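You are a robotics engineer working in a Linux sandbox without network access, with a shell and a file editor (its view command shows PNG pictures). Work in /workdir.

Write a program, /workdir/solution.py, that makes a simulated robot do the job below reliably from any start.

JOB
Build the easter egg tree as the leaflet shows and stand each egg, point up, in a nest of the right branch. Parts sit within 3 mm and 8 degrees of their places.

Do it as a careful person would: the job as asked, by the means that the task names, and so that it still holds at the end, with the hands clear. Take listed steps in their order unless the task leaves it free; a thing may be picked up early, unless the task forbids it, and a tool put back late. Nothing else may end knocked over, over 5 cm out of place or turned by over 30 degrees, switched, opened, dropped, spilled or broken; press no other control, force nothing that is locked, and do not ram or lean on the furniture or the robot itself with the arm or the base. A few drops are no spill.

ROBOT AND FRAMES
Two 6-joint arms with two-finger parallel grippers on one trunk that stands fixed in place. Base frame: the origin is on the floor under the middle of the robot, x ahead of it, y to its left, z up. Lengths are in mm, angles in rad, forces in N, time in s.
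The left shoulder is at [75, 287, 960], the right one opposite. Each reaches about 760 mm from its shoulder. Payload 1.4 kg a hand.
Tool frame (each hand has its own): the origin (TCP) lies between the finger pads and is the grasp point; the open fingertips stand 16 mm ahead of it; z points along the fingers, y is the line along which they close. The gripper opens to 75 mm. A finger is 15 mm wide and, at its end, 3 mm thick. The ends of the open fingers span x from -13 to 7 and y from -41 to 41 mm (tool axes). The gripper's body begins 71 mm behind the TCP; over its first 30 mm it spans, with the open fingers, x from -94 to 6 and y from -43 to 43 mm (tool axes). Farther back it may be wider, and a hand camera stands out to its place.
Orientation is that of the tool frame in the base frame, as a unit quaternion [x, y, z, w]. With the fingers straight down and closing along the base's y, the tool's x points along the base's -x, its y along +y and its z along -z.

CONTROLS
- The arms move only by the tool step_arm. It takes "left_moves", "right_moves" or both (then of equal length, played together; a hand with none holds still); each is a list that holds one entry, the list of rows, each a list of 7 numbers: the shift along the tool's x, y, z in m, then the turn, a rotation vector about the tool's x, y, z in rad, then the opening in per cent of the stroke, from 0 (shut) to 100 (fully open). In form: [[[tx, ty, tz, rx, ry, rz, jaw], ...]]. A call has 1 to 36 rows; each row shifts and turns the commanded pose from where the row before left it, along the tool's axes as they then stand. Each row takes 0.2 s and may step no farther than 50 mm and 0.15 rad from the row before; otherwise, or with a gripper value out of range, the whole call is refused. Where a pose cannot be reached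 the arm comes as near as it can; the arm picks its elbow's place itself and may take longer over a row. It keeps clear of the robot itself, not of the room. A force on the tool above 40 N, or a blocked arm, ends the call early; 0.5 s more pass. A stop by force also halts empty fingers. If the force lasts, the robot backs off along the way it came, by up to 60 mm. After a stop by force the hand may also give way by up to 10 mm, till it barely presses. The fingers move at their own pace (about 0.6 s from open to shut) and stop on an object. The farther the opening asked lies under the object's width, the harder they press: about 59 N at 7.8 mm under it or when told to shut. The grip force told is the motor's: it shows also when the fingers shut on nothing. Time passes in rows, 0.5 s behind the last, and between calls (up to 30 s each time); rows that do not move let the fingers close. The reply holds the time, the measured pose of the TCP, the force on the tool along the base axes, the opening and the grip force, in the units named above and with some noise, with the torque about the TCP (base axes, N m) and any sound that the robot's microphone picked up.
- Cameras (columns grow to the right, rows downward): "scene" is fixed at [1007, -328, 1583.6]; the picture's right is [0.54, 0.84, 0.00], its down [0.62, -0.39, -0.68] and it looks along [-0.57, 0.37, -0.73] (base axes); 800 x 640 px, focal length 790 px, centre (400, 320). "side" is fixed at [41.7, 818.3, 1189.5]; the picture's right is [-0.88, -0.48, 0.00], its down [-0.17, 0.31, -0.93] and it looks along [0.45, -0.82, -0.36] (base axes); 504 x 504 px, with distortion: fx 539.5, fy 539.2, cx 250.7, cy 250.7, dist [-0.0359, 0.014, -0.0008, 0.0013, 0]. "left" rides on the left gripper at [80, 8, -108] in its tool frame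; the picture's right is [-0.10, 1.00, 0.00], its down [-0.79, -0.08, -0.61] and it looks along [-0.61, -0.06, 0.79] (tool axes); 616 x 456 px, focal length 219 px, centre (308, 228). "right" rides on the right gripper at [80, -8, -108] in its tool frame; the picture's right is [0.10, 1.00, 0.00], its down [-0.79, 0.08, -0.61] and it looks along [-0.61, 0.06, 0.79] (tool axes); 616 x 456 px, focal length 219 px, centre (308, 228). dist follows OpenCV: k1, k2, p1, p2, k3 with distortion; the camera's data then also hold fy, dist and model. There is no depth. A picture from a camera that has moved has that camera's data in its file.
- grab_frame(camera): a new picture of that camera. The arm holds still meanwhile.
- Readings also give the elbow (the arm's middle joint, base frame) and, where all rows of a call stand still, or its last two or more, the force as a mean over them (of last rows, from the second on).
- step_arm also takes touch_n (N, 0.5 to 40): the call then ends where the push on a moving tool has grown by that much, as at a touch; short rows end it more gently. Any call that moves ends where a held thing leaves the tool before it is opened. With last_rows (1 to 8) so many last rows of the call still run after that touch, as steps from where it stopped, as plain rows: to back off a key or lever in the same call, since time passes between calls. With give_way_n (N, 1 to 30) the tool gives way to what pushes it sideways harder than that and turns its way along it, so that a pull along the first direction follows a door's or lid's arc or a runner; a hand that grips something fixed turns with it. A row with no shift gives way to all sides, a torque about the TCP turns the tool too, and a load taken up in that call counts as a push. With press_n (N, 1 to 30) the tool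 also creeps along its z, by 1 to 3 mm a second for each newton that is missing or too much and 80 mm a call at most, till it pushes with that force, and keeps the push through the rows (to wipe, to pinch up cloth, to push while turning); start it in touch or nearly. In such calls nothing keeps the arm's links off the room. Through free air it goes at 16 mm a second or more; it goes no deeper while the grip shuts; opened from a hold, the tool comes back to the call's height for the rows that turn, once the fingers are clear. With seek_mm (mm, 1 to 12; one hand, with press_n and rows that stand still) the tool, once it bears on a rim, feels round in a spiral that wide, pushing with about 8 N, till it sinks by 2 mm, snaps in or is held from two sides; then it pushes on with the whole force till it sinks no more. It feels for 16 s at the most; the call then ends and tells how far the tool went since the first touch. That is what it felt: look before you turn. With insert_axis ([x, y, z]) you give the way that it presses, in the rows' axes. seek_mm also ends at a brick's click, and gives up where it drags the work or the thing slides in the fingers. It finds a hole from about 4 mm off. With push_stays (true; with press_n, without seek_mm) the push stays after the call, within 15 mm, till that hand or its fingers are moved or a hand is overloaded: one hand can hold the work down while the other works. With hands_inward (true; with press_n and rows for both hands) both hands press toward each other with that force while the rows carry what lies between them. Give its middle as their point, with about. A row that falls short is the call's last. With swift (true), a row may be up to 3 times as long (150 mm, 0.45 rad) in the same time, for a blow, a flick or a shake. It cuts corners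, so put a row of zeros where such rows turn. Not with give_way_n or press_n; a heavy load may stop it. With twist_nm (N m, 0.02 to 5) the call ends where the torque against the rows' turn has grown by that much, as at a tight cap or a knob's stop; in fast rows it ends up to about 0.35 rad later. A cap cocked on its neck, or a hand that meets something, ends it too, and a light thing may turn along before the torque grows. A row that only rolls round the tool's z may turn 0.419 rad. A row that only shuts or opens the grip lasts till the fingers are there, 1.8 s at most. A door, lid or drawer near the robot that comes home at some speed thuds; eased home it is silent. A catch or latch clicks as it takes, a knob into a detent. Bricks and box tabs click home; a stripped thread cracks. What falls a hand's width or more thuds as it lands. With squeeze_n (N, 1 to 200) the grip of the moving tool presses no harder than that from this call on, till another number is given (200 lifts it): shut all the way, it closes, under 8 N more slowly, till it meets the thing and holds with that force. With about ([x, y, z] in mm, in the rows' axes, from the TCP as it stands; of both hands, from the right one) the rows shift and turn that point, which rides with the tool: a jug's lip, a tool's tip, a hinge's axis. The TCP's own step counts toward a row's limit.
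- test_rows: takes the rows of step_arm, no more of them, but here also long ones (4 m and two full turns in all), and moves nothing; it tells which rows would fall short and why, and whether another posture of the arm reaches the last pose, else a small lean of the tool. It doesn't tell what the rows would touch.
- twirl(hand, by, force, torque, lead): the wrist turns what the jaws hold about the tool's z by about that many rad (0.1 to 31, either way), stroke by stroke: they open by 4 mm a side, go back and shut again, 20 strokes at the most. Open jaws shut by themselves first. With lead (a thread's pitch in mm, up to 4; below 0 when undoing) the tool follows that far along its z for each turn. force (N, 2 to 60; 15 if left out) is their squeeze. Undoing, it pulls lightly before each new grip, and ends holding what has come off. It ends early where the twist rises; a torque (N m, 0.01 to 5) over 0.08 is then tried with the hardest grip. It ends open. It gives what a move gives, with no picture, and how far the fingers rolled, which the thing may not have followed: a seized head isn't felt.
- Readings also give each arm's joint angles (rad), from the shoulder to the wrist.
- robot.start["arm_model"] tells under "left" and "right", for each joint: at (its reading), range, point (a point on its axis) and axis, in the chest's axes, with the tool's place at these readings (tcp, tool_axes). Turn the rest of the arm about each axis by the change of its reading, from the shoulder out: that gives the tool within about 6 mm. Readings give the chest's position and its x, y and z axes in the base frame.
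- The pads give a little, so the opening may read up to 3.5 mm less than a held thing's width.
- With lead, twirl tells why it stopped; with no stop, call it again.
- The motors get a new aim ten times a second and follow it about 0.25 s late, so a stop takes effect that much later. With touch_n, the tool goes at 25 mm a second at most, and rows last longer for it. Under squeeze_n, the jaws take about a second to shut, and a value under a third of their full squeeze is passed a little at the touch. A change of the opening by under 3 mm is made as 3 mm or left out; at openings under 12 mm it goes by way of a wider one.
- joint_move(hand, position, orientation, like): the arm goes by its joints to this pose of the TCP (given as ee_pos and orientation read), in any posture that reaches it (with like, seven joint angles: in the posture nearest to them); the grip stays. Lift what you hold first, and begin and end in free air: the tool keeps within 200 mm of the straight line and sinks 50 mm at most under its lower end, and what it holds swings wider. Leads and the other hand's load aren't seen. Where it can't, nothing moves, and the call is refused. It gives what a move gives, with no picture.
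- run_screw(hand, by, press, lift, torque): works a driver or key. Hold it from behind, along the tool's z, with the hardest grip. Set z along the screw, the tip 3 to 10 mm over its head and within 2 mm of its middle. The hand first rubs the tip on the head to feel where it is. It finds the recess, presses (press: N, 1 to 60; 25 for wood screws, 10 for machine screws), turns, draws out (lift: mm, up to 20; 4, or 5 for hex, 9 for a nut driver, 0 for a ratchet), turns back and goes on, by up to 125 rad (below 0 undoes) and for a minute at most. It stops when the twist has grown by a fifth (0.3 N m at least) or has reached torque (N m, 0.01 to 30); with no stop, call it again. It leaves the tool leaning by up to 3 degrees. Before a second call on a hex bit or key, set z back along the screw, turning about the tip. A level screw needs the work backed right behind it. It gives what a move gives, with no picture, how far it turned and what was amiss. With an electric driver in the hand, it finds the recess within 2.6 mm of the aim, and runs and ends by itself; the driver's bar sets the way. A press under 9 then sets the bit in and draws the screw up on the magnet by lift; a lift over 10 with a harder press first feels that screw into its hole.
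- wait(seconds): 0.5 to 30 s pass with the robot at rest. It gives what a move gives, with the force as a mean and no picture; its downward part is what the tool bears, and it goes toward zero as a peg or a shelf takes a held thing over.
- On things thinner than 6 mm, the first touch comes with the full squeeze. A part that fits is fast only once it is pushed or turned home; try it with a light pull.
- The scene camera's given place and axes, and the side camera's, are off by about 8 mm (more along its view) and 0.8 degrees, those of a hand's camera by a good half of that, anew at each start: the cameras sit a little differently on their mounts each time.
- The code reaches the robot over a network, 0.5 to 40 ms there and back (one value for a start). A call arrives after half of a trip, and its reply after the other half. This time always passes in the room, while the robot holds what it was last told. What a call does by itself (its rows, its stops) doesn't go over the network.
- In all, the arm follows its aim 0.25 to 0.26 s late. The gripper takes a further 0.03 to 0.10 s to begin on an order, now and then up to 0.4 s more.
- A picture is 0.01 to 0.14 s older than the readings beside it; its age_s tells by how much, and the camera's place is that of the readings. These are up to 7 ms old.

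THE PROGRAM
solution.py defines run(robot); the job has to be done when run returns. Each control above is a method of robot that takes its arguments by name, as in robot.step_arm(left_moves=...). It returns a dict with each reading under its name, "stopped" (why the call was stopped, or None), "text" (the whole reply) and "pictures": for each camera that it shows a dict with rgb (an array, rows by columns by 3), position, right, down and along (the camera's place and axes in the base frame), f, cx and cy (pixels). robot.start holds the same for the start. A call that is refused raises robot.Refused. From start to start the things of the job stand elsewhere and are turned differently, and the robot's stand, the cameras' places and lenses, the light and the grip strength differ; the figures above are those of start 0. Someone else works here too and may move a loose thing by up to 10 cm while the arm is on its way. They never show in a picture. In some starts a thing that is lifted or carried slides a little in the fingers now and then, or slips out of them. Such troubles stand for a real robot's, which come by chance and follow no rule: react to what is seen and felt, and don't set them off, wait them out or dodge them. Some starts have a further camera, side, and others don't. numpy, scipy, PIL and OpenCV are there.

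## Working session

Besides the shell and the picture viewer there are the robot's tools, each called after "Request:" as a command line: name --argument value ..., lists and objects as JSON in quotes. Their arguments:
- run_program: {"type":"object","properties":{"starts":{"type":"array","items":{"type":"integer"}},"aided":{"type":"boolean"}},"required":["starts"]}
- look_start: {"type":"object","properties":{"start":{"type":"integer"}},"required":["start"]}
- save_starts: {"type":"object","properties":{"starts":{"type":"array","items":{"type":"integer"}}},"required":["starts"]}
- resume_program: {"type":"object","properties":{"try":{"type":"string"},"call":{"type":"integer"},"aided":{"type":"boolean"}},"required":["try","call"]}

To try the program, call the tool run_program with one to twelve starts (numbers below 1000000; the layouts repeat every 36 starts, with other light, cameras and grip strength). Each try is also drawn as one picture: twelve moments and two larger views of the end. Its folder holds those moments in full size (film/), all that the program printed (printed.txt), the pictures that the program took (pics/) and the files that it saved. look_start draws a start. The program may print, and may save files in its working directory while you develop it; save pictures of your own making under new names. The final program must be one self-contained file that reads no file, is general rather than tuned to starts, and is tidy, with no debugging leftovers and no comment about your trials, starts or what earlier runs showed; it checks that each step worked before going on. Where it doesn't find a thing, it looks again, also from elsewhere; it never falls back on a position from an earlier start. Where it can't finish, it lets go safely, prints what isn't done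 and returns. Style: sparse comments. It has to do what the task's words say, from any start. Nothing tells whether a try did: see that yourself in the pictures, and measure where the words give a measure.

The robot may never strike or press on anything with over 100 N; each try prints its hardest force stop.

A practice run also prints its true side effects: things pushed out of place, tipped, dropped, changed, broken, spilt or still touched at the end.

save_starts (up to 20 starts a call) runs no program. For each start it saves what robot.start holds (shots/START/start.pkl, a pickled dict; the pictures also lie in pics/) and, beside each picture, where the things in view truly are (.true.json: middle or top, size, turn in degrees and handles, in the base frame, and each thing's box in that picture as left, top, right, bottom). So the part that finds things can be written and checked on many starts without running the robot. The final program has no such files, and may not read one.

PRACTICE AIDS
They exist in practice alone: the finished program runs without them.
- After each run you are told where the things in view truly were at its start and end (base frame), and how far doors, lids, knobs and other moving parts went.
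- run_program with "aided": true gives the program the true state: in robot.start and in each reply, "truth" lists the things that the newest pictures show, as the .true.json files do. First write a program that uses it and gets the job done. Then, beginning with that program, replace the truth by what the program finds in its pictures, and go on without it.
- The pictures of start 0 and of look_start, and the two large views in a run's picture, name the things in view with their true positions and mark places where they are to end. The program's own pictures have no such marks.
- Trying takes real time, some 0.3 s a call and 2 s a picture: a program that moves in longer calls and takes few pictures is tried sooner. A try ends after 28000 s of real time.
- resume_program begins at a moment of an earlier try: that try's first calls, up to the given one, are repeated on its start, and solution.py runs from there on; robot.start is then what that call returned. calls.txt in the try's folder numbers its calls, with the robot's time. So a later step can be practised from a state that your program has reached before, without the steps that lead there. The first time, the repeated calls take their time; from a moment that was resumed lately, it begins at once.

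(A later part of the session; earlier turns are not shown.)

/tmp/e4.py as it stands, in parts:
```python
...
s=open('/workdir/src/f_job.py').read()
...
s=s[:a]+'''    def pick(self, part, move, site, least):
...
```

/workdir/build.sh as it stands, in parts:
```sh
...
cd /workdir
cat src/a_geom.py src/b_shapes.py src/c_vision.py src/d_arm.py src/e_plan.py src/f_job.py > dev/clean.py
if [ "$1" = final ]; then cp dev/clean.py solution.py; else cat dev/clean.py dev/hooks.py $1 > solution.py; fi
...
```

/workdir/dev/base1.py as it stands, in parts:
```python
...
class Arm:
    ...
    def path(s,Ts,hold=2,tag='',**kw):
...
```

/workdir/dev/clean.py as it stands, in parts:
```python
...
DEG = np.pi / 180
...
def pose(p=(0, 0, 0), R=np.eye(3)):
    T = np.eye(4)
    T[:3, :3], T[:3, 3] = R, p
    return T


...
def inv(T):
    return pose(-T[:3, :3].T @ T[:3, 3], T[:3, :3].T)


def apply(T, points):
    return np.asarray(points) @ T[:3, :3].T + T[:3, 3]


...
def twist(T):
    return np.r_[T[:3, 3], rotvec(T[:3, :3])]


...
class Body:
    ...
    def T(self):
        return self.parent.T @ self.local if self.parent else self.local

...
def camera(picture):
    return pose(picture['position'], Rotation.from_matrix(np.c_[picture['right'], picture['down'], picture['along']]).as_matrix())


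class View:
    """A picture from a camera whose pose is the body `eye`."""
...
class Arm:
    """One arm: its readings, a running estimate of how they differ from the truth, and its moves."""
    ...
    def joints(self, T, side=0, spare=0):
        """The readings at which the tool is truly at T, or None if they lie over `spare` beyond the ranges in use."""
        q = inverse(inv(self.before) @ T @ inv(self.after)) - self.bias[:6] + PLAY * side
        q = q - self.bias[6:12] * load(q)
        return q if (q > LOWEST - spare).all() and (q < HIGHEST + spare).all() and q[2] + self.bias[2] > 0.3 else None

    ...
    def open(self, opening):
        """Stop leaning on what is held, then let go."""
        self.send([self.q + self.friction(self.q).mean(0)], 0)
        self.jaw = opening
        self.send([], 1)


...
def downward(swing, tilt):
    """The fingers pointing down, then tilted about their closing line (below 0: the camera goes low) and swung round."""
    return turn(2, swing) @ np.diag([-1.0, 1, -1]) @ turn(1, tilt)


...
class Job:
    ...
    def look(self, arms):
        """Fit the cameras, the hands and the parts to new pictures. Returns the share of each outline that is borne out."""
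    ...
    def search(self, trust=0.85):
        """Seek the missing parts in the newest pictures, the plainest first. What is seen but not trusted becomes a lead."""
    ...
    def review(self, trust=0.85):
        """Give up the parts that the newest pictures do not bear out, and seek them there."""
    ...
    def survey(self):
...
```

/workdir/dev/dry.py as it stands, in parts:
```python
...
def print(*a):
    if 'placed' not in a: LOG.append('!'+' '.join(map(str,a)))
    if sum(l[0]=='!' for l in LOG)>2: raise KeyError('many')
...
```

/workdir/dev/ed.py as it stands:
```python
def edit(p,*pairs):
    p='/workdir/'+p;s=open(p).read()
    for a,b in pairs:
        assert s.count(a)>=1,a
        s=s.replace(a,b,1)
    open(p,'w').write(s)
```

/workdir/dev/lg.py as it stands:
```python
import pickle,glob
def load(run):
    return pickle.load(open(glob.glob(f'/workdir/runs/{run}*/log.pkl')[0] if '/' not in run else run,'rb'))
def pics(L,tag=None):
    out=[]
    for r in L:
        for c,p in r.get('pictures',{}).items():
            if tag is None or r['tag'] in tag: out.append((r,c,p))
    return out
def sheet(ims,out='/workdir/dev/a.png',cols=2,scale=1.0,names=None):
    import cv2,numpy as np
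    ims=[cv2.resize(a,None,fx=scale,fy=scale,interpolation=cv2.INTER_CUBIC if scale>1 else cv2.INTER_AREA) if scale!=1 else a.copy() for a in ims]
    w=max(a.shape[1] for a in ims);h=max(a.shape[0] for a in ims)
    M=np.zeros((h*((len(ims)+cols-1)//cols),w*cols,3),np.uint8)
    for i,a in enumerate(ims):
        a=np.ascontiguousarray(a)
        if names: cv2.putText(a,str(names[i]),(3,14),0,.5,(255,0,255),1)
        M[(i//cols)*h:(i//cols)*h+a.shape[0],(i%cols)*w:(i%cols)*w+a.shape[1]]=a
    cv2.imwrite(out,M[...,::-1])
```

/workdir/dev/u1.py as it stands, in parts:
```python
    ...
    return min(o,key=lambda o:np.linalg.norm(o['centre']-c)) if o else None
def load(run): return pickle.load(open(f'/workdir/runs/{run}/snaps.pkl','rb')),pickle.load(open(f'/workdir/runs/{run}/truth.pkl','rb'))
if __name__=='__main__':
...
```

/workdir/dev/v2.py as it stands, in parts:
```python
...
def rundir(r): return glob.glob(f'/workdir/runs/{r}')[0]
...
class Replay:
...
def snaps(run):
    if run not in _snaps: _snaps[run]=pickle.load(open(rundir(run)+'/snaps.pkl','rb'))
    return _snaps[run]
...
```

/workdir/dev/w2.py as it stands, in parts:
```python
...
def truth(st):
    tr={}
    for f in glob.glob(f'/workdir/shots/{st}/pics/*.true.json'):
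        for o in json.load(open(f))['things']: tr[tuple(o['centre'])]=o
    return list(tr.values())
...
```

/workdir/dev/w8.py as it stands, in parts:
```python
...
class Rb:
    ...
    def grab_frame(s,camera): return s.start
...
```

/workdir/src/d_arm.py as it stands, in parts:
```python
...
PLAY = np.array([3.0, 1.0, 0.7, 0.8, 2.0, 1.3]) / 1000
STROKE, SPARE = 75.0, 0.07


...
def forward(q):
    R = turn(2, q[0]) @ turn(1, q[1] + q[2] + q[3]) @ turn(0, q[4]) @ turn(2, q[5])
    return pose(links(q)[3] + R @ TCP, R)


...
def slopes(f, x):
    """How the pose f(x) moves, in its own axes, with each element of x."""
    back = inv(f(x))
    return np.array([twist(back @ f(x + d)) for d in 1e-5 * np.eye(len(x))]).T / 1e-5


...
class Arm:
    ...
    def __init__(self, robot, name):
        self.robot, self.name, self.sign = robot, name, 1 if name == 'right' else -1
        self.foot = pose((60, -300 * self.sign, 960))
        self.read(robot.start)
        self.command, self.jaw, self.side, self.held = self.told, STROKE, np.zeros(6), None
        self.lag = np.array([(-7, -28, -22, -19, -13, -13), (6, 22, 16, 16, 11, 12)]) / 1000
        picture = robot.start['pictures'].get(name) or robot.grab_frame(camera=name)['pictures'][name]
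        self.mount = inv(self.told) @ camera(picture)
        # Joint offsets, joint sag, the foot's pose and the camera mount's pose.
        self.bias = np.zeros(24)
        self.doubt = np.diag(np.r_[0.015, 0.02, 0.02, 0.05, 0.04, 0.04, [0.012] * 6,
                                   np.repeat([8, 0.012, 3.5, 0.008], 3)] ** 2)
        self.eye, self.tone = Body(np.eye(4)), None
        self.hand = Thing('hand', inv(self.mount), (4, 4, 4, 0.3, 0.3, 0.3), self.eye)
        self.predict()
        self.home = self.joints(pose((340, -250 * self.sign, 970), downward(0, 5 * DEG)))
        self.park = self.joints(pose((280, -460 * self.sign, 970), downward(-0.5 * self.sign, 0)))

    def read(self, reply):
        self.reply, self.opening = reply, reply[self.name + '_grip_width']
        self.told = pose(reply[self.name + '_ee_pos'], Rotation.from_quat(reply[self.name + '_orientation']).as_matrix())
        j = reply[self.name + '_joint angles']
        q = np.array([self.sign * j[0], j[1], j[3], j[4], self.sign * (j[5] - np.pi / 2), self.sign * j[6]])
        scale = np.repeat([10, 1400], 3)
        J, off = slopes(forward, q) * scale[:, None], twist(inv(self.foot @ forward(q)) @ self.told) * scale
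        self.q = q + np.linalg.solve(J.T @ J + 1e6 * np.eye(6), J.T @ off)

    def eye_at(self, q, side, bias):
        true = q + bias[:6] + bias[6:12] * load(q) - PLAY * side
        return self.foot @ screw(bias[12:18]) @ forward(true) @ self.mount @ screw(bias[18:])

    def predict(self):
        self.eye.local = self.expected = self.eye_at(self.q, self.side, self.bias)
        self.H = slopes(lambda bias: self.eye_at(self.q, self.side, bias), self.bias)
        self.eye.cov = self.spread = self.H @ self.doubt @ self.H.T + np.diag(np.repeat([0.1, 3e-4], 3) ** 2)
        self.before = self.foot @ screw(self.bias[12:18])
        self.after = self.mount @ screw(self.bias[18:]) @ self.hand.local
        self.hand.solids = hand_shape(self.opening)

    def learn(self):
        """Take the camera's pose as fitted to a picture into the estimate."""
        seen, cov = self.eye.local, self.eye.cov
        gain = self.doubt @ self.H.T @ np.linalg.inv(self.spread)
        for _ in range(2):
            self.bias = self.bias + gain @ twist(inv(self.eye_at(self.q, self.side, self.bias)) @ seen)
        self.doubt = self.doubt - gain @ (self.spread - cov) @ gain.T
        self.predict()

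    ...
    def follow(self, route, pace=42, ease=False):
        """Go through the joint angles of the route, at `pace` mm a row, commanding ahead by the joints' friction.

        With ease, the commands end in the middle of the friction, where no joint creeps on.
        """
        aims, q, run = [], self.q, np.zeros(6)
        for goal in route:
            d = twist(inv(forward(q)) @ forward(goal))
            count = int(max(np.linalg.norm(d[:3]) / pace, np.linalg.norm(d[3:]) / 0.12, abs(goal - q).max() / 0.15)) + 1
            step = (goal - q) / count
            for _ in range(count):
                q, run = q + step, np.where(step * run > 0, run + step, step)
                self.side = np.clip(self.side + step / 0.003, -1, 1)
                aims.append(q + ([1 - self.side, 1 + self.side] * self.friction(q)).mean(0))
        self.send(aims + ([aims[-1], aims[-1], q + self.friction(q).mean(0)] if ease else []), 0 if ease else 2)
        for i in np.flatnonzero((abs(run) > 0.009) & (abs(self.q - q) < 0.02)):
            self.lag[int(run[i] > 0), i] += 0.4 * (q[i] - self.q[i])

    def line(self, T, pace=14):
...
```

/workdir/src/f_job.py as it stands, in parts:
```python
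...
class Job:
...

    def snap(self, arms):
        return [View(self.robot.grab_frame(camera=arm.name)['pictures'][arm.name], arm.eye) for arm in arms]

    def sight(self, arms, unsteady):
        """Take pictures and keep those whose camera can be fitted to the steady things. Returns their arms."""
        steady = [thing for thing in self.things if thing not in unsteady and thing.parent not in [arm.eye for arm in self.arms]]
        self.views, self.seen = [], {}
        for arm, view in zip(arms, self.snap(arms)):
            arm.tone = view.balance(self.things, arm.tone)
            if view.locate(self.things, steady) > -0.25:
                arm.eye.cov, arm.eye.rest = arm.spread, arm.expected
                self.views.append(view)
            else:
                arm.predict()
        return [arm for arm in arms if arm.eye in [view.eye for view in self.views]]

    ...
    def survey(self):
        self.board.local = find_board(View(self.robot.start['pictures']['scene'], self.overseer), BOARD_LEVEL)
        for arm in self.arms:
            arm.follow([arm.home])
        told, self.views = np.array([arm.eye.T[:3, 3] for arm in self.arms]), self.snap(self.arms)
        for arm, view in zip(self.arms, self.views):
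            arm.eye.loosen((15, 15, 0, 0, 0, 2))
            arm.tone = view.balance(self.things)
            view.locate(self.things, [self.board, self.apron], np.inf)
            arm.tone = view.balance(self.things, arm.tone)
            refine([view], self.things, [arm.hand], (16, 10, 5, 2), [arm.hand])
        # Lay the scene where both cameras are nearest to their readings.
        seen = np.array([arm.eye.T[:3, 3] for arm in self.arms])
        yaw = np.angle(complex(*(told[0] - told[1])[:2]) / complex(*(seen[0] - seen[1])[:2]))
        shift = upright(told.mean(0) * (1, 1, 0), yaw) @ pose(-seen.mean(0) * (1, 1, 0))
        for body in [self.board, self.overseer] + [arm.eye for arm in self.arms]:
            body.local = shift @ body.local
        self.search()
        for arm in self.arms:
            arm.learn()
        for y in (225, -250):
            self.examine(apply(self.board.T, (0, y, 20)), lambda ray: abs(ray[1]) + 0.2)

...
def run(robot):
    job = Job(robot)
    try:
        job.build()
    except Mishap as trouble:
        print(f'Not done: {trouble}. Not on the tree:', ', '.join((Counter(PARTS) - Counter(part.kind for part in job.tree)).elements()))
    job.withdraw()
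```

```bash
cd /workdir; export OMP_NUM_THREADS=1; cat runs/013_start72/pics/0$(ls runs/013_start72/pics | grep -v true | grep json | sed -n 20p | cut -c2-); echo; ls runs/013_start72/pics | sed -n 30,36p; cat dev/x9.py; cat dev/v2.py; head -12 runs/013_start72/calls.txt | cut -c1-200
```

```text
{"position": [491.9, -176.9, 977.3], "right": [-0.9987, 0.0477, -0.0153], "down": [-0.0035, 0.2356, 0.9718], "along": [0.05, 0.9707, -0.2352], "f": 219.0, "cx": 308.0, "cy": 228.0, "age_s": 0.047}
028_left.png
029_right.json
029_right.png
032_left.json
032_left.png
033_right.json
033_right.png
# picture's told camera against the last reading
exec(open('/workdir/dev/v2.py').read())
for r in sorted(glob.glob('/workdir/runs/%s'%sys.argv[1])):
    run=r.split('/')[-1];SN=snaps(run);D=[]
    fs=sorted((x for x in glob.glob(f'{r}/pics/*.png') if '/000_' not in x),key=lambda x:int(os.path.basename(x).split('_')[0]))
    for k,sn in enumerate(SN):
        if 'before' not in sn: continue
        for j,n in enumerate(sn['arms']):
            if sn['before']['pic']+j>=len(fs): continue
            a=sn['before']['arms'][n=='right'];p=json.load(open(fs[sn['before']['pic']+j][:-4]+'.json'))
            d=twist(inv(a['told']@a['mount'])@camera(p));D.append((np.linalg.norm(d[:3]),k,n[0],a['q'][2]))
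    D.sort(reverse=True);print(run[-2:],'median %.2f'%np.median([d[0] for d in D]),' '.join('#%d%s %.1f'%(k,n,d) for d,k,n,_ in D[:6]),'| min q2',['%.2f#%d'%(d[3],d[1]) for d in sorted(D,key=lambda d:d[3])[:3]])
import pickle,json,sys,time,glob,os
for _f in ('a_geom','b_shapes','c_vision','d_arm','e_plan','f_job'): exec(compile(open(f'/workdir/src/{_f}.py').read(),_f,'exec'))
sys.path.insert(0,'/workdir/dev')
from lg import sheet
np.set_printoptions(precision=2,suppress=True,linewidth=200)
def rundir(r): return glob.glob(f'/workdir/runs/{r}')[0]
def picture(run,call,cam):
    f=sorted((x for x in glob.glob(f'{rundir(run)}/pics/*.png') if '/000_' not in x),key=lambda x:int(os.path.basename(x).split('_')[0]))[call-1][:-4];assert cam in f[-6:],f;p=json.load(open(f+'.json'));p['rgb']=cv2.imread(f+'.png')[...,::-1].copy();return p
class Replay:
    class Refused(Exception): pass
    def __init__(s,run,call): s.run,s.call=run,call
    def grab_frame(s,camera):
        s.call+=1;return {'pictures':{camera:picture(s.run,s.call,camera)}}
_snaps={}
def snaps(run):
    if run not in _snaps: _snaps[run]=pickle.load(open(rundir(run)+'/snaps.pkl','rb'))
    return _snaps[run]
def restore(run,k,which='after'):
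    sn=snaps(run)[k];st=sn[which];job=Job.__new__(Job);B=[]
    for kind,local,cov,par in st['bodies']:
        b=Body(local) if kind=='eye' else Thing(kind,local,np.ones(6));b.local,b.cov=local.copy(),cov.copy();B.append(b)
    for b,x in zip(B,st['bodies']): b.parent=B[x[3]] if x[3] is not None else None
    job.board,job.parts,job.tree,job.rings=B[0],B[1:-4],[B[i] for i in st['tree']],list(st['rings']);job.arms=[];job.furnish();job.views=[];job.leads=[];job.sites={B[i]:Site(B[x[0]],x[1],x[2],x[3],[]) for i,x in st.get("sites",{}).items()}
    for i,x in st.get('sites',{}).items():
        if len(x)>4: job.sites[B[i]].place=x[4];job.sites[B[i]].supports=[B[i].parent]
    job.overseer=Body(st.get('overseer',np.eye(4)));job.seen={}
    for b,c in zip(B,st.get('checked',[])): b.checked=c
    for k_,v in st.get('job',{}).items(): setattr(job,k_,v)
    job.robot=Replay(run,sn['before']['pic'] if 'before' in sn else st['pic']-2)
    for i,d in enumerate(st['arms']):
        a=Arm.__new__(Arm);vars(a).update({k:(v.copy() if hasattr(v,'copy') else v) for k,v in d.items()});a.hand,a.eye=B[-4+i],B[-2+i];a.held=B[d['held']] if d['held'] is not None else None;a.hand.solids=hand_shape(a.opening);a.robot=job.robot;job.arms.append(a)
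    return job,[a for n in sn['arms'] for a in job.arms if a.name==n]
def overlay(view,things,centre=None,half=60,size=500,draw=True,gamma=1):
    H,W=view.raw.shape[:2]
    if centre is None: s=size/W*1.0;o=np.zeros(2);wh=(size,int(H*s))
    else: s=size/2/half;o=view.project(np.array(centre,float))-half;wh=(size,size)
    a=cv2.warpAffine(view.raw,np.array([[s,0,-o[0]*s],[0,s,-o[1]*s]]),wh,flags=cv2.INTER_CUBIC if s>1 else cv2.INTER_AREA)
    if gamma!=1: a=np.uint8(255*(a/255.)**gamma)
    if draw:
        m=view.outline(things,things)
        for p in (m.u-o)*s: cv2.circle(a,tuple(map(int,np.round(p*8))),10 if s>2 else 5,(255,0,255) if s<=2 else (0,255,255),-1,cv2.LINE_AA,3)
    return a
def views_of(job,arms):
    out=[]
    for a in arms:
        p=job.robot.grab_frame(a.name)['pictures'][a.name];v=View(p,a.eye);v.raw=p['rgb'];out.append(v)
    return out
1 4.1 s step_arm
2 6.3 s step_arm
3 6.3 s grab_frame
4 6.4 s grab_frame
5 34.9 s step_arm
6 34.9 s grab_frame
7 39.5 s step_arm
8 39.5 s grab_frame
9 40.2 s grab_frame
10 43.5 s step_arm
11 43.5 s grab_frame
12 48.5 s step_arm
```

```bash
cd /workdir; cat dev/dry.py; cat dev/dryall.sh; cat dev/ed.py; export OMP_NUM_THREADS=1; python3 dev/x7.py '013_*' | cut -c1-170 | head -70
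```

```text
# kinematic dry run with perfect sight
import sys,os,pickle,json,glob,time
os.makedirs('/tmp/dry%d'%os.getpid(),exist_ok=True);os.chdir('/tmp/dry%d'%os.getpid())
exec(compile(open('/workdir/dev/clean.py').read(),'/workdir/dev/clean.py','exec'))
np.set_printoptions(precision=1,suppress=True,linewidth=200)
def kind_of(n): return n.replace(' easter','').replace('pale work ','').replace('egg tree ','').replace('wooden ','')
def true_pose(o):
    k=kind_of(o['name']);c=np.array(o['centre'])
    if o['tilt']<5: return upright([c[0],c[1],752],0 if k=='board' else (o['yaw']+90*(k=='bird'))*DEG)
    R=turn(2,o['yaw']*DEG)@(turn(1,np.pi/2)@turn(2,.3) if k!='bird' else turn(0,99*DEG))
    if k=='trunk piece' and c[1]>-200 and c[0]<400 and R[0,2]>0: R=turn(2,np.pi)@R
    P=np.concatenate([s.points for s in SHAPES[k]])@R.T
    if FLIP: R=turn(2,FLIP*DEG)@R;P=P@turn(2,FLIP*DEG).T
    t=c-(P.min(0)+P.max(0))/2;t[2]=(740 if c[2]<760 else 752)-P[:,2].min()
    return pose(t,R)
class Mock:
    class Refused(Exception): pass
    def __init__(s,st):
        s.start=pickle.load(open(f'/workdir/shots/{st}/start.pkl','rb'));tr={}
        for f in glob.glob(f'/workdir/shots/{st}/pics/*.true.json'):
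            for o in json.load(open(f))['things']: tr[tuple(o['centre'])]=o
        s.tr=list(tr.values());s.t=0;s.calls=0;s.pics=0
class Dry(Job):
    def survey(s):
        for o in s.robot.tr:
            k=kind_of(o['name'])
            if k=='board': s.board.local=true_pose(o)
            elif k in SHAPES: s.parts.append(Thing(k,true_pose(o),np.ones(6)))
        f=s.loose('foot')[0];s.tree=[f,Thing('peg',upright(f.T[:3,3]),np.ones(6),f)];s.parts.append(s.tree[1])
        for a in s.arms: a.follow([a.home]);a.doubt*=0.01
    def look(s,arms):
        s.robot.pics+=len(arms);return {t:1 for t in s.things}
    def plan(s,part,site):
        m=Job.plan(s,part,site);m.goal=site;return m
    def review(s,*a):
        s.parts+=GONE;GONE.clear();s.leads=[]
    def forget(s,p):
        T=p.T;Job.forget(s,p);p.local=T;GONE.append(p)
    def pick(s,part,m,site,least):
        W[0]=m.grasp.width
        if VERB or m.cost>12: LOG.append('%s %s c%.0f%s t%.0f%s'%(part.kind.split()[0],m.arm.name[0],m.cost,'*'*(m.site is not m.goal),np.arcsin(m.grasp.T[2,0])/DEG,' rough'*m.grasp.rough))
        N[0]+=1
        Job.pick(s,part,m,site,least)
    def watch(s,arm,t,*a,**k):
        o=Job.watch(s,arm,t,*a,**k);d=np.linalg.norm(arm.eye.T[:3,3]-t)
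        if not o or d>300: LOG.append('watch %s %.0f'%(o,d))
        return o
def fit_spin(*a): pass
Dry.search=lambda s,*a:None
FLIP=float(os.environ.get('FLIP',0));GONE=[];W=[0];N=[0];VERB=os.environ.get('V')
def send(s,aims,rest,**o):
    n=0
    for aim in aims:
        w=twist(inv(forward(s.q))@forward(aim));n+=int(max(np.linalg.norm(w[:3])/48,np.linalg.norm(w[3:])/.145))+1
        s.q=np.clip(s.q,aim-s.friction(aim)[1],aim-s.friction(aim)[0])
    s.robot.t+=.2*(n+rest)+.5;s.robot.calls+=1
    s.opening=s.jaw if s.jaw else W[0];s.predict()
Arm.send=send
def print(*a):
    if 'placed' not in a: LOG.append('!'+' '.join(map(str,a)))
    if sum(l[0]=='!' for l in LOG)>2: raise KeyError('many')
if __name__=='__main__':
  for st in map(int,sys.argv[1:]):
    LOG=[];GONE.clear();N[0]=0;t0=time.time();rb=Mock(st);j=Dry(rb)
    try: j.build();j.withdraw()
    except (Mishap,KeyError) as e: LOG.append('FAIL '+str(e))
    sys.stdout.write('%d: picks %d sim %.0fs pics %d cpu %.0fs | %s\n'%(st,N[0],rb.t,rb.pics,time.time()-t0,' | '.join(LOG)));sys.stdout.flush()
#!/bin/bash
cd /workdir; export OMP_NUM_THREADS=1
echo "$@" | tr ' ' '\n' | xargs -P2 -I{} sh -c 'timeout 500 python3 dev/dry.py {} 2>&1 || echo {}: TIMEOUT' > dev/dry.txt
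def edit(p,*pairs):
    p='/workdir/'+p;s=open(p).read()
    for a,b in pairs:
        assert s.count(a)>=1,a
        s=s.replace(a,b,1)
    open(p,'w').write(s)
72
     r b2 e10 r-0.8 > b5 e16 r3.1 > b5 e16 r3.1 || r b0 e1 r-1.0 > b6 e6 r-1.0 > b6 e6 r-1.0
     r b3 e1 r-1.3 > b0 e0 r0.0 > b0 e0 r0.0 || b b0 e3 r-1.0 > b5 e5 r1.2 > b5 e5 r1.2
     b b1 e0 r-0.5 > b0 e0 r0.0 > b0 e0 r0.0 || y b0 e2 r0.0 > b7 e7 r0.4 > b7 e7 r0.4
     y b0 e2 r0.0 > b0 e0 r1.0 > b0 e0 r1.0
73
     r b0 e0 r0.0 > b11 e11 r0.8 > b11 e11 r0.8 || r b1 e2 r1.6 > b4 e4 r0.5 > b4 e4 r0.5
     r b0 e1 r0.0 > b0 e0 r0.0 > b0 e0 r0.0 || b b0 e0 r-1.0 > b12 e12 r-1.6 > b12 e12 r-1.6
     b b0 e2 r1.0 > b6 e6 r0.7 > b6 e6 r0.7 || b b2 e1 r-1.0 > b0 e0 r1.1 > b0 e0 r1.1
     y b3 e2 r-1.0 > b5 e5 r1.2 > b5 e5 r1.2 || y b0 e1 r1.0 > b0 e0 r1.0 > b0 e0 r1.0
74
     r b0 e4 r-1.0 > b7 e7 r-0.2 > b7 e7 r-0.2 || r b1 e0 r-1.4 > b0 e0 r0.0 > b0 e0 r0.0
81
     r b1 e3 r-0.4 > b1 e1 r-1.4 > b1 e1 r-1.4 || r b1 e0 r0.6 > b0 e0 r0.0 > b0 e0 r0.0
     b b1 e1 r-0.4 > b5 e5 r1.2 > b5 e5 r1.2 || b b1 e1 r-1.4 > b0 e0 r-0.9 > b0 e0 r-0.9
     y b0 e1 r0.1 > b8 e8 r0.1 > b8 e8 r0.1 || y b0 e2 r0.0 > b0 e0 r-1.0 > b0 e0 r-1.0
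87
     r b1 e0 r-0.4 > b2 e2 r0.2 > b2 e2 r0.2 || r b0 e0 r1.0 > b0 e0 r1.0 > b0 e0 r1.0
     b b2 e0 r0.2 > b10 e10 r1.1 > b11 e11 r0.7 || b b0 e0 r0.0 > b0 e0 r0.0 > b0 e0 r0.0
     y b0 e1 r0.0 > b7 e7 r-0.6 > b8 e7 r-0.9 || y b1 e2 r-1.4 > b0 e0 r-0.9 > b0 e0 r-0.9
89
     r b2 e4 r-0.7 > b2 e2 r2.3 > b2 e2 r2.3 || r b0 e1 r1.0 > b0 e0 r2.0 > b0 e0 r2.0
     b b0 e2 r2.1 > b2 e2 r2.5 > b2 e2 r2.5 || b b3 e1 r-2.3 > b4 e4 r-1.7 > b4 e4 r-1.7
     b b0 e1 r0.8 > b0 e0 r0.7 > b0 e0 r0.7 || y b2 e0 r-1.8 > b8 e8 r-0.7 > b8 e8 r-0.7
     y b1 e2 r0.9 > b8 e8 r-0.8 > b8 e8 r-0.8 || y b0 e1 r1.1 > b0 e0 r1.1 > b0 e0 r1.1
92
     r b0 e2 r-1.0 > b5 e5 r-0.8 > b5 e5 r-0.8 || r b0 e2 r1.0 > b0 e0 r1.1 > b0 e0 r1.1
     b b0 e1 r1.0 > b12 e19 r4.5 > b18 e19 r-0.9
```

```bash
cd /workdir; cp -r src src_v4; cat > /tmp/e1.py <<'EOF'
import sys; sys.path.insert(0,'/workdir/dev')
from ed import edit
edit('src/d_arm.py',
("""STROKE, SPARE = 75.0, 0.07
""","""LAG = np.array([(-7, -28, -22, -19, -13, -13), (6, 22, 16, 16, 11, 12)]) / 1000
# How far off the joints' zeros, their sag, the pose of the arm's foot and that of the camera's mount may be.
DOUBT = np.diag(np.r_[0.018, 0.025, 0.025, 0.055, 0.05, 0.055, [0.014] * 6, np.repeat([11, 0.012, 3.5, 0.008], 3)] ** 2)
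STROKE, SPARE = 75.0, 0.07
"""),
("""        self.lag = np.array([(-7, -28, -22, -19, -13, -13), (6, 22, 16, 16, 11, 12)]) / 1000
""",""),
("""        # Joint offsets, joint sag, the foot's pose and the camera mount's pose.
        self.bias = np.zeros(24)
        self.doubt = np.diag(np.r_[0.015, 0.02, 0.02, 0.05, 0.04, 0.04, [0.012] * 6,
                                   np.repeat([8, 0.012, 3.5, 0.008], 3)] ** 2)
""","""        self.lag, self.bias, self.doubt = LAG.copy(), np.zeros(24), DOUBT.copy()
"""),
("""        self.told = pose(reply[self.name + '_ee_pos'], Rotation.from_quat(reply[self.name + '_orientation']).as_matrix())
        j = reply[self.name + '_joint angles']
        q = np.array([self.sign * j[0], j[1], j[3], j[4], self.sign * (j[5] - np.pi / 2), self.sign * j[6]])
        scale = np.repeat([10, 1400], 3)
        J, off = slopes(forward, q) * scale[:, None], twist(inv(self.foot @ forward(q)) @ self.told) * scale
        self.q = q + np.linalg.solve(J.T @ J + 1e6 * np.eye(6), J.T @ off)
""","""        j = reply[self.name + '_joint angles']
        self.q = np.array([self.sign * j[0], j[1], j[3], j[4], self.sign * (j[5] - np.pi / 2), self.sign * j[6]])
        self.take(pose(reply[self.name + '_ee_pos'], Rotation.from_quat(reply[self.name + '_orientation']).as_matrix()), 0.001)

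    def take(self, told, leeway):
        \"\"\"Bring the joint angles, which may be off by about `leeway`, into line with the tool's pose as it is read.\"\"\"
        scale, self.told = np.repeat([10, 1400], 3), told
        J, off = slopes(forward, self.q) * scale[:, None], twist(inv(self.foot @ forward(self.q)) @ told) * scale
        self.q = self.q + np.linalg.solve(J.T @ J + np.eye(6) / leeway ** 2, J.T @ off)

    def snap(self):
        \"\"\"A new picture. The arm may have crept on since its last move; the picture's data tell where to.\"\"\"
        picture = self.robot.grab_frame(camera=self.name)['pictures'][self.name]
        self.take(camera(picture) @ inv(self.mount), 0.01)
        self.predict()
        return View(picture, self.eye)
"""),
("""    def learn(self):
""","""    def allow(self):
        \"\"\"Raise the doubt until it covers the camera's pose as first fitted; further fits keep to what was expected.\"\"\"
        seen = self.eye.local
        off = twist(inv(self.expected) @ seen)
        for share in 0.002 * 2.0 ** np.arange(10):
            if off @ np.linalg.solve(self.spread, off) < 30:
                break
            self.doubt = self.doubt + share * DOUBT
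            self.predict()
        self.eye.local, self.eye.rest, self.eye.cov = seen, self.expected, self.spread

    def learn(self):
"""),
("""        for i in np.flatnonzero((abs(run) > 0.009) & (abs(self.q - q) < 0.02)):
            self.lag[int(run[i] > 0), i] += 0.4 * (q[i] - self.q[i])
""","""        for i in np.flatnonzero(abs(run) > 0.009):
            self.lag[int(run[i] > 0), i] += 0.4 * np.clip(q[i] - self.q[i], -0.01, 0.01)
        self.lag = LAG * np.clip(self.lag / LAG, 0.15, 1.8)
"""))
edit('src/f_job.py',
("""    def snap(self, arms):
        return [View(self.robot.grab_frame(camera=arm.name)['pictures'][arm.name], arm.eye) for arm in arms]

""",""),
("""        for arm, view in zip(arms, self.snap(arms)):
            arm.tone""","""        for arm, view in [(arm, arm.snap()) for arm in arms]:
            arm.tone"""),
("""                arm.eye.cov, arm.eye.rest = arm.spread, arm.expected
""","""                arm.allow()
"""),
("""        told, self.views = np.array([arm.eye.T[:3, 3] for arm in self.arms]), self.snap(self.arms)
""","""        self.views = [arm.snap() for arm in self.arms]
        told = np.array([arm.eye.T[:3, 3] for arm in self.arms])
"""))
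EOF
python3 /tmp/e1.py; cat dev/x8.py; cat dev/y2.py; grep -n "lag" dev/*.py | head -5
```

```text
# world model against truth, in the board's frame, at given looks
exec(open('/workdir/dev/u1.py').read().split("if __name__")[0])
import re,glob
for r in sorted(glob.glob('/workdir/runs/%s'%sys.argv[1])):
  run=r.split('/')[-1];SN,TR=load(run)
  for k in map(int,sys.argv[2:]):
    st=SN[k]['after'];W=worlds(st);B=st['bodies'];tr=[o for p in range(max(st['pic']-5,1),st['pic']+1) for o in TR.get(p) or []]
    bo=[o for o in tr if 'board' in o['name']][0];c0=np.array(bo['centre'],float);c0[2]=752;out=[]
    for i in range(1,len(B)-4):
        kind=B[i][0]
        if kind=='peg': continue
        c=apply(inv(W[0]),bbc(kind,W[i]))+c0;t=true_of(tr,kind,c)
        if t: out.append('%s(%d,%d)'%(kind[:2],*np.rint(c-t['centre'])[:2]))
    print(run[-2:],k,'board',(W[0][:3,3]-c0)[:2],'%.1f'%(heading(W[0])/DEG),' '.join(out))
import re,glob,pickle,sys,numpy as np
np.set_printoptions(precision=2,suppress=True,linewidth=200)
for r in sorted(glob.glob('runs/%s_*'%sys.argv[1])):
    SN=pickle.load(open(r+'/snaps.pkl','rb'));prev='';out=[]
    for l in open(r+'/log.txt'):
        m=re.search(r'look#(\d+)',l)
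        if m and int(m[1])>2:
            for j,(n,mm,dg,mer) in enumerate(re.findall(r' ([lr]) ([\d.]+)mm ([\d.]+)deg m([-\d.]+)',l)):
                if (float(dg)>1.5 or float(mm)>11) and 'before' in SN[int(m[1])]:
                    a=SN[int(m[1])]['before']['arms'][n=='r'];out.append('#%s%s%s %smm %sdeg m%s after %s q%s'%(m[1],n,'(w)'*j,mm,dg,mer,prev,a['q']))
        elif l[0]=='[' and 'search' not in l and 'spin' not in l and len(l.split())>2: prev=l.split()[2]
    if out: print(r[-2:],len(out));[print('    ',o) for o in out[:5]]
dev/clean.py:803:        self.lag = np.array([(-7, -28, -22, -19, -13, -13), (6, 22, 16, 16, 11, 12)]) / 1000
dev/clean.py:906:        return self.lag * (1 + 0.6 * (abs(load(q)) - (0, 1, 0.68, 0.2, 0.1, 0)))
dev/clean.py:924:            self.lag[int(run[i] > 0), i] += 0.4 * (q[i] - self.q[i])
dev/expA.py:13:    lag={1:np.array([6,25,12,18,14,16])*1e-3,-1:-np.array([6,25,25,18,14,16])*1e-3}
dev/expA.py:21:        c=t+np.where(s>0,lag[1],lag[-1]);n=(1,2,5)[k%3]
```

```bash
cd /workdir; cat dev/u1.py | head -40; cat > dev/z1.py <<'EOF'
# sequential replay from the start up to the first grip
exec(open('/workdir/dev/v2.py').read())
_u=open('/workdir/dev/u1.py').read().split("if __name__")[0];_g={};exec(_u,_g)
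import re
def pic0(run,cam):
    f=f'{rundir(run)}/pics/000_{cam}';p=json.load(open(f+'.json'));p['rgb']=cv2.imread(f+'.png')[...,::-1].copy();return p
def go(run):
    SN=snaps(run);TR=pickle.load(open(rundir(run)+'/truth.pkl','rb'))
    last=0
    for l in open(rundir(run)+'/log.txt'):
        m=re.search(r'look#(\d+)',l)
        if m: last=int(m[1])
        if ' grip ' in l: break
    rb=Replay(run,0);st=dict(SN[0]['before']['arms'][0]['reply']);st['pictures']={c:pic0(run,c) for c in ('left','right','scene')};rb.start=st
    job=Job(rb)
    for a,d in zip(job.arms,SN[0]['before']['arms']):
        a.mount=d['mount'];a.hand.local=inv(a.mount);a.q=a.home=a.joints(pose((340,-250*a.sign,970),downward(0,5*DEG)));a.follow=lambda *a,**k:None;a.side=d['side'];a.predict()
        a.take(camera(picture(run,1+(a.name=='right'),a.name))@inv(a.mount),1)
    job.examine=lambda *a:None
    job.survey()
    def report(tag):
        tr=[o for p in range(1,rb.call+1) for o in TR.get(p) or []];P=[];Q=[]
        for p in job.parts:
            if p.kind=='peg': continue
            c=_g['bbc'](p.kind,p.T);bo=[o for o in tr if 'board' in o['name']][0];c0=np.array(bo['centre'],float);c0[2]=752
            t=_g['true_of'](tr[::-1],p.kind,apply(inv(job.board.T),c)+c0)
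            if t and np.linalg.norm(apply(inv(job.board.T),c)+c0-t['centre'])<15: P.append(apply(inv(job.board.T),c)[:2]);Q.append((np.array(t['centre'])-c0)[:2])
        P,Q=np.array(P),np.array(Q);p=(P-P.mean(0))@[1,1j];q=(Q-Q.mean(0))@[1,1j];r=np.vdot(p,q);r/=abs(r);e=abs(p*r-q)
        return '%s n%d off(%.1f,%.1f) rms%.1f max%.1f'%(tag,len(P),*(P-Q).mean(0),np.sqrt((e**2).mean()),e.max())
    out=[report('S')];chi=[]
    oa=Arm.allow
    def allow(s):
        off=twist(inv(s.expected)@s.eye.local);chi.append('%.0f'%(off@np.linalg.solve(s.spread,off)));oa(s)
    Arm.allow=allow
    for k in range(last+1):
        if 'before' not in SN[k]: continue
        rb.call=SN[k]['before']['pic']
        for a,d in zip(job.arms,SN[k]['before']['arms']):
            a.doubt[:6,:6]+=np.eye(6)*(0.004**2*np.linalg.norm(a.q-d['q'])+0.0003**2);a.q,a.side,a.opening=d['q'].copy(),d['side'].copy(),d['opening'];a.predict()
        job.look([a for n in SN[k]['arms'] for a in job.arms if a.name==n]);job.review()
        if k in (1,last): out.append(report('#%d'%k))
    Arm.allow=oa
    print(run[-2:],' | '.join(out),'chi',' '.join(chi),flush=True)
for r in sorted(glob.glob('/workdir/runs/%s'%sys.argv[1])): go(r.split('/')[-1])
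EOF
export OMP_NUM_THREADS=1; (time python3 dev/z1.py '013_start7*') 2>&1 | tail -12 & python3 dev/z1.py '013_start[89]*' 2>&1 | tail; wait
```

```text
# estimates against truth: held part relative to top of stack
import sys,pickle
exec(open('/workdir/dev/clean.py').read())
np.set_printoptions(precision=1,suppress=True,linewidth=200)
def kind_of(n): return n.replace(' easter','').replace('pale work ','').replace('egg tree ','').replace('wooden ','')
def worlds(st):
    B=st['bodies']
    def T(i): return B[i][1] if B[i][3] is None else T(B[i][3])@B[i][1]
    return [T(i) for i in range(len(B))]
def bbc(kind,T):
    P=np.concatenate([s.points for s in SHAPES[kind] if s.span!=UNSEEN]);return apply(T,(P.min(0)+P.max(0))/2)
def true_of(tr,kind,c):
    o=[o for o in tr if kind_of(o['name'])==kind]
    return min(o,key=lambda o:np.linalg.norm(o['centre']-c)) if o else None
def load(run): return pickle.load(open(f'/workdir/runs/{run}/snaps.pkl','rb')),pickle.load(open(f'/workdir/runs/{run}/truth.pkl','rb'))
if __name__=='__main__':
    SN,TR=load(sys.argv[1]);a,b=map(int,sys.argv[2:4])
    for k in range(a,min(b,len(SN))):
        st=SN[k]['after'];W=worlds(st);B=st['bodies'];tr=(TR.get(st['pic']) or [])+(TR.get(st['pic']-1) or [] if len(SN[k]['arms'])==2 else [])
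        h=next((x['held'] for x in st['arms'] if x['held'] is not None),None)
        if h is None or not st['tree']: continue
        top=[i for i in st['tree'] if B[i][0] in ('foot','trunk piece')][-1]
        ch,ct=bbc(B[h][0],W[h]),bbc(B[top][0],W[top]);th,tt=true_of(tr,B[h][0],ch),true_of(tr,B[top][0],ct)
        if not th or not tt: continue
        print(k,B[h][0][:6],'est rel',ch-ct,'true rel',np.array(th['centre'])-tt['centre'],'| base err',ct-tt['centre'],'| yaw est %.1f %.1f true %.0f %.0f'%(heading(W[h])/DEG,heading(W[top])/DEG,th['yaw'],tt['yaw']),'lean %.1f %.1f true %s %s'%(lean(W[h])/DEG,lean(W[top])/DEG,th['tilt'],tt['tilt']))
  File "/workdir/dev/z1.py", line 44, in <module>
    for r in sorted(glob.glob('/workdir/runs/%s'%sys.argv[1])): go(r.split('/')[-1])
                                                                ~~^^^^^^^^^^^^^^^^^^
  File "/workdir/dev/z1.py", line 30, in go
    out=[report('S')];chi=[]
         ~~~~~~^^^^^
  File "/workdir/dev/z1.py", line 28, in report
    P,Q=np.array(P),np.array(Q);p=(P-P.mean(0))@[1,1j];q=(Q-Q.mean(0))@[1,1j];r=np.vdot(p,q);r/=abs(r);e=abs(p*r-q)
                                  ~~~~~~~~~~~~~^~~~~~~
ValueError: matmul: Input operand 1 has a mismatch in its core dimension 0, with gufunc signature (n?,k),(k,m?)->(n?,m?) (size 2 is different from 0)
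72 S n13 off(-0.3,-0.0) rms0.6 max1.3 | #1 n13 off(-0.3,-0.1) rms0.5 max1.1 | #6 n14 off(-0.3,-0.1) rms0.5 max1.0 chi 2 3 2 2 2 1
73 S n13 off(-1.1,0.0) rms0.5 max0.9 | #1 n13 off(-1.1,-0.0) rms0.4 max0.8 | #7 n14 off(-1.1,-0.1) rms0.5 max1.4 chi 2 3 4 3 1 6 3
74 S n14 off(-0.3,0.2) rms0.6 max1.1 | #1 n14 off(-0.3,0.1) rms0.5 max0.9 | #4 n14 off(-0.3,0.1) rms0.5 max0.9 chi 3 2 3 2
76 S n13 off(-2.6,0.2) rms1.3 max3.9 | #1 n13 off(-2.4,0.0) rms0.5 max0.8 | #6 n14 off(-2.3,0.0) rms0.7 max1.3 chi 7 3 1 5 3 2
79 S n12 off(-1.2,0.0) rms0.5 max1.0 | #1 n13 off(-1.0,0.3) rms1.3 max4.3 | #11 n14 off(-1.0,0.1) rms0.5 max0.9 chi 7 5 2 6 3 7 6 1 6 2 6

real	2m56.627s
user	2m46.078s
sys	0m1.744s
```

```bash
cd /workdir; export OMP_NUM_THREADS=1; git status 2>/dev/null | head -1; python3 dev/x9.py '013_*' | cut -c1-150; grep -n "look#9 \|look#8 \|look#10 " runs/013_start79/log.txt | cut -c1-200; ls runs/013_start81/pics | head -20 | tr '\n' ' '; python3 - <<'EOF'
import pickle
T=pickle.load(open('/workdir/runs/013_start81/truth.pkl','rb'));print([ (k,len(T[k] or [])) for k in list(T)[:6]]); print([ (o['name'],o['centre']) for o in T[1]][:4])
EOF
```

```text
72 median 0.94 #117r 4.3 #116r 4.0 #115r 3.7 #114r 3.1 #108r 3.1 #160r 3.0 | min q2 ['0.53#155', '0.53#156', '0.57#154']
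73 median 1.09 #48r 2.9 #154r 2.7 #92l 2.5 #72r 2.5 #27r 2.4 #47r 2.4 | min q2 ['0.38#121', '0.43#124', '0.53#122']
74 median 0.86 #99l 3.2 #39r 3.0 #12r 2.8 #98l 2.7 #11r 2.6 #38r 2.5 | min q2 ['0.63#79', '0.69#80', '0.70#26']
76 median 1.15 #72r 5.7 #71r 5.6 #70r 5.5 #69r 5.3 #68r 5.2 #20l 4.9 | min q2 ['0.66#8', '0.76#72', '0.76#71']
79 median 1.04 #23r 3.3 #31r 3.3 #131r 3.3 #49l 3.3 #151r 3.2 #32r 3.2 | min q2 ['0.45#34', '0.46#35', '0.49#36']
81 median 1.10 #87r 4.6 #62r 4.4 #49r 4.3 #48r 4.3 #47r 4.3 #46r 4.1 | min q2 ['0.51#121', '0.67#122', '0.69#153']
83 median 0.57 #114r 8.4 #113r 8.4 #112r 8.3 #111r 8.1 #110r 8.0 #109r 8.0 | min q2 ['0.67#43', '0.67#42', '0.67#41']
86 median 0.84 #71r 11.4 #70r 11.3 #69r 11.0 #68r 10.8 #67r 10.6 #66r 10.2 | min q2 ['0.48#37', '0.49#31', '0.52#30']
87 median 0.64 #35r 3.9 #34r 3.6 #79r 3.5 #78r 3.3 #33r 3.3 #25r 3.3 | min q2 ['0.62#135', '0.65#111', '0.72#140']
89 median 1.19 #101r 3.8 #45r 3.8 #100r 3.7 #56r 3.4 #99r 3.4 #98r 3.2 | min q2 ['0.44#86', '0.49#177', '0.50#87']
92 median 0.72 #141r 3.7 #140r 3.6 #139r 3.3 #63r 3.1 #67r 3.0 #138r 3.0 | min q2 ['0.58#72', '0.58#73', '0.58#74']
99 median 1.38 #82r 9.2 #81r 9.0 #80r 9.0 #79r 8.9 #78r 8.8 #77r 8.8 | min q2 ['0.77#82', '0.77#81', '0.77#80']
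32:[22 68s] look#8 r 1.6mm 0.4deg m0.69  0.3s
36:[24 75s] look#9 l 18.0mm 1.3deg m0.43 tp:48/29 fo:101/58 tp:33/39 bi:80/36 1.2s
41:[26 79s] look#10 l 1.4mm 0.2deg m0.32 bo:54/48 tp:182/53 tp:51/39 be:29/45 1.0s
000_left.json 000_left.png 000_right.json 000_right.png 000_scene.json 000_scene.png 000_side.json 000_side.png 004_left.json 004_left.png 005_right.json 005_right.png 008_left.json 008_left.png 010_right.json 010_right.png 011_scene.json 011_scene.png 013_right.json 013_right.png [(1, 15), (2, 15), (3, 16), (4, 16), (5, 16), (6, 16)]
[('trunk piece', [339.0, 28.0, 783.0]), ('long branch', [570.0, 335.0, 760.0]), ('red easter egg', [570.0, -65.0, 779.0]), ('red easter egg', [490.0, -65.0, 779.0])]
```

```bash
cd /workdir; head -14 runs/013_start81/log.txt | cut -c1-330; sed -n 28,46p runs/013_start79/log.txt | cut -c1-220
```

```text
[4 6s]   spin trunk piece by -0.0 hd -0.5
[4 6s]   spin trunk piece by -32.1 hd -35.3
[4 6s]   spin trunk piece by -1.2 hd -103.1
[4 6s] search 21.0s missing ['bird'] be [  98.6 -249.4   -0. ] lean 0.0 hd -2.8; lb [ 99.5 225.2   0. ] lean 0.0 hd 89.9; ye [  19.1 -324.4    0. ] lean 0.0 hd -4.8; mb [ 19.3 225.6   0.1] lean 0.0 hd 90.0; sb [-60.5 225.5   0. ] lean 0.0 hd 89.9; tp [ -80.5 -186.1   -0. ] lean 0.1 hd -0.6; fo [19.2  0.9 -0.1] lean 0.1 hd -0.0; 
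[5 33s] watch 0.6s left True eye-target [  31.7 -160.9  123.2]
[6 33s] look#0 l 5.7mm 0.8deg m0.84  0.4s
[6 33s] search 0.1s missing ['bird'] 
[7 37s] watch 0.6s right True eye-target [ -45.2 -165.3  120.3]
[8 37s] look#1 r 5.9mm 0.8deg m0.66  0.4s
[8 37s] search 0.2s missing ['bird'] 
[8 37s] board [469.8 115.2 752. ] lean 0.0 hd 0.2 hands [array([ 1.1,  0.1, -0.1]), array([-2.3, -2.4,  0.6])]
[9 37s] OVERLOOK
[9 37s] search 0.4s missing ['bird'] 
[10 41s] watch 0.5s right True eye-target [ -21.6 -209.3  119.3]
[19 64s] watch 0.5s left True eye-target [-178.    31.4  162.8]
[20 64s] look#7 l 5.1mm 1.8deg m0.41 be:17/47 re:17/24 0.4s
[20 64s] search 0.2s missing ['bird'] 
[21 68s] watch 0.6s right True eye-target [-162.5   29.3  122.5]
[22 68s] look#8 r 1.6mm 0.4deg m0.69  0.3s
[22 68s] search 0.5s missing [] bi [  -7.8 -395.8    5.3] lean 98.9 hd 176.2
[22 68s] plan 1.0s trunk piece [385.8 -61.2 752. ] lean 0.0 hd 9.2 cost 1.3 left to peg [482.2  63.6 778. ] tilt -10 rough 0
[23 75s] travel 0.3s left err [2.5 0.3 5. ]
[24 75s] look#9 l 18.0mm 1.3deg m0.43 tp:48/29 fo:101/58 tp:33/39 bi:80/36 1.2s
[24 75s] FORGET trunk piece [ 386.8 -122.7  752. ] lean 0.1 hd -1.4
[24 75s] search 0.4s missing ['trunk piece'] 
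[24 75s]   spin trunk piece by -2.4 hd 3.9
[25 79s]   line l err [-0.1  2.9 -3.3] F [-4.5  6.5  1.4]
[26 79s] look#10 l 1.4mm 0.2deg m0.32 bo:54/48 tp:182/53 tp:51/39 be:29/45 1.0s
[26 79s] FORGET trunk piece [ 387.8 -184.2  752. ] lean 0.0 hd 0.0
[26 79s] search 0.3s missing ['trunk piece', 'trunk piece'] 
[27 83s]   hit l err [ 0.  -0.  -0.9]
[28 83s] look#11 l 0.3mm 0.0deg m0.38 bo:80/50 tp:183/45 be:31/52 1.2s
[28 83s] search 0.4s missing ['trunk piece', 'trunk piece'] 
```

```bash
cd /workdir; export OMP_NUM_THREADS=1; cat dev/sh.py; python3 - <<'EOF'
import cv2,numpy as np
a=[cv2.imread('/workdir/runs/013_start81/pics/%s.png'%n) for n in ('004_left','005_right')]
cv2.imwrite('/workdir/dev/a.png',np.hstack(a))
EOF
```

```text
# python3 dev/sh.py RUN WHAT HALF k k k...   overlays round the held part / a kind / whole (-)
exec(open('/workdir/dev/v2.py').read())
run,what,half=sys.argv[1],sys.argv[2],int(sys.argv[3]);ims=[]
if '_' not in run: run=sorted(glob.glob(f'/workdir/runs/*_start{run}'))[-1].split('/')[-1]
for k in map(int,sys.argv[4:]):
    job,arms=restore(run,k);h=job.holder()
    if what=='-': c=None
    elif what=='held': c=middle(h.held) if h else arms[0].hand.T[:3,3]
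    elif what=='top': c=middle(job.tree[-1])+UP*20
    elif what=='tool': c=arms[0].hand.T[:3,3]
    else: c=np.array(what.split(','),float)
    for v in views_of(job,arms):
        a=overlay(v,job.things,c,half,int(os.environ.get('S',400)),draw=not os.environ.get('RAW'));cv2.putText(a,str(k),(4,16),0,.6,(255,255,255),2);ims.append(a)
n=int(os.environ.get('N',4))
while len(ims)%n and len(ims)>n: ims.append(ims[0]*0)
cv2.imwrite('/workdir/dev/a.png',np.vstack([np.hstack(ims[i:i+n]) for i in range(0,len(ims),n)])[...,::-1])
```

View /workdir/dev/a.png

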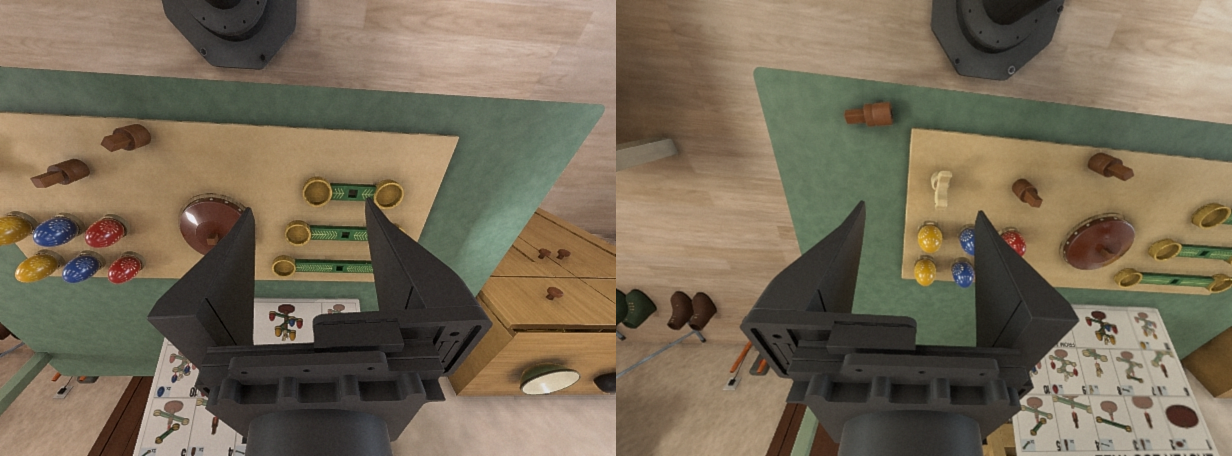

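```bash
cd /workdir; export OMP_NUM_THREADS=1; sed -i 's/^        P,Q=np.array(P),np.array(Q);p=/        if not P: return "none %d %s"%(len(job.parts),job.board.T[:3,3])\n        P,Q=np.array(P),np.array(Q);p=/' dev/z1.py; (python3 dev/z1.py '013_start8[136]' 2>&1 | tail -4) & S=600 N=3 python3 dev/sh.py 79 - 60 9 10 11; python3 dev/z1.py '013_start9*'; wait
```

```text
92 S n11 off(-3.0,-0.9) rms1.2 max1.7 | #1 n13 off(-2.8,-0.4) rms1.6 max3.9 | #7 n14 off(-2.9,-0.5) rms1.4 max3.2 chi 5 5 1 4 2 2 1
99 S n13 off(-0.2,-0.1) rms0.6 max1.3 | #1 n14 off(-0.2,-0.2) rms0.5 max0.9 | #7 n14 off(-0.1,-0.2) rms0.5 max0.8 chi 7 6 2 9 2 4 0
81 S n13 off(-1.1,0.4) rms0.7 max1.7 | #1 n13 off(-1.0,0.3) rms0.5 max0.7 | #6 n14 off(-1.0,0.3) rms0.6 max1.1 chi 2 2 2 2 2 5
83 S n13 off(-1.1,0.2) rms0.6 max1.5 | #1 n14 off(-0.7,0.5) rms1.3 max4.3 | #6 n14 off(-0.7,0.4) rms0.9 max2.8 chi 5 7 2 1 0 4
86 S n12 off(-2.5,0.4) rms1.0 max2.1 | #1 n14 off(-2.5,0.4) rms1.2 max2.6 | #7 n14 off(-2.4,0.4) rms1.1 max2.5 chi 5 3 1 1 3 2 1
```

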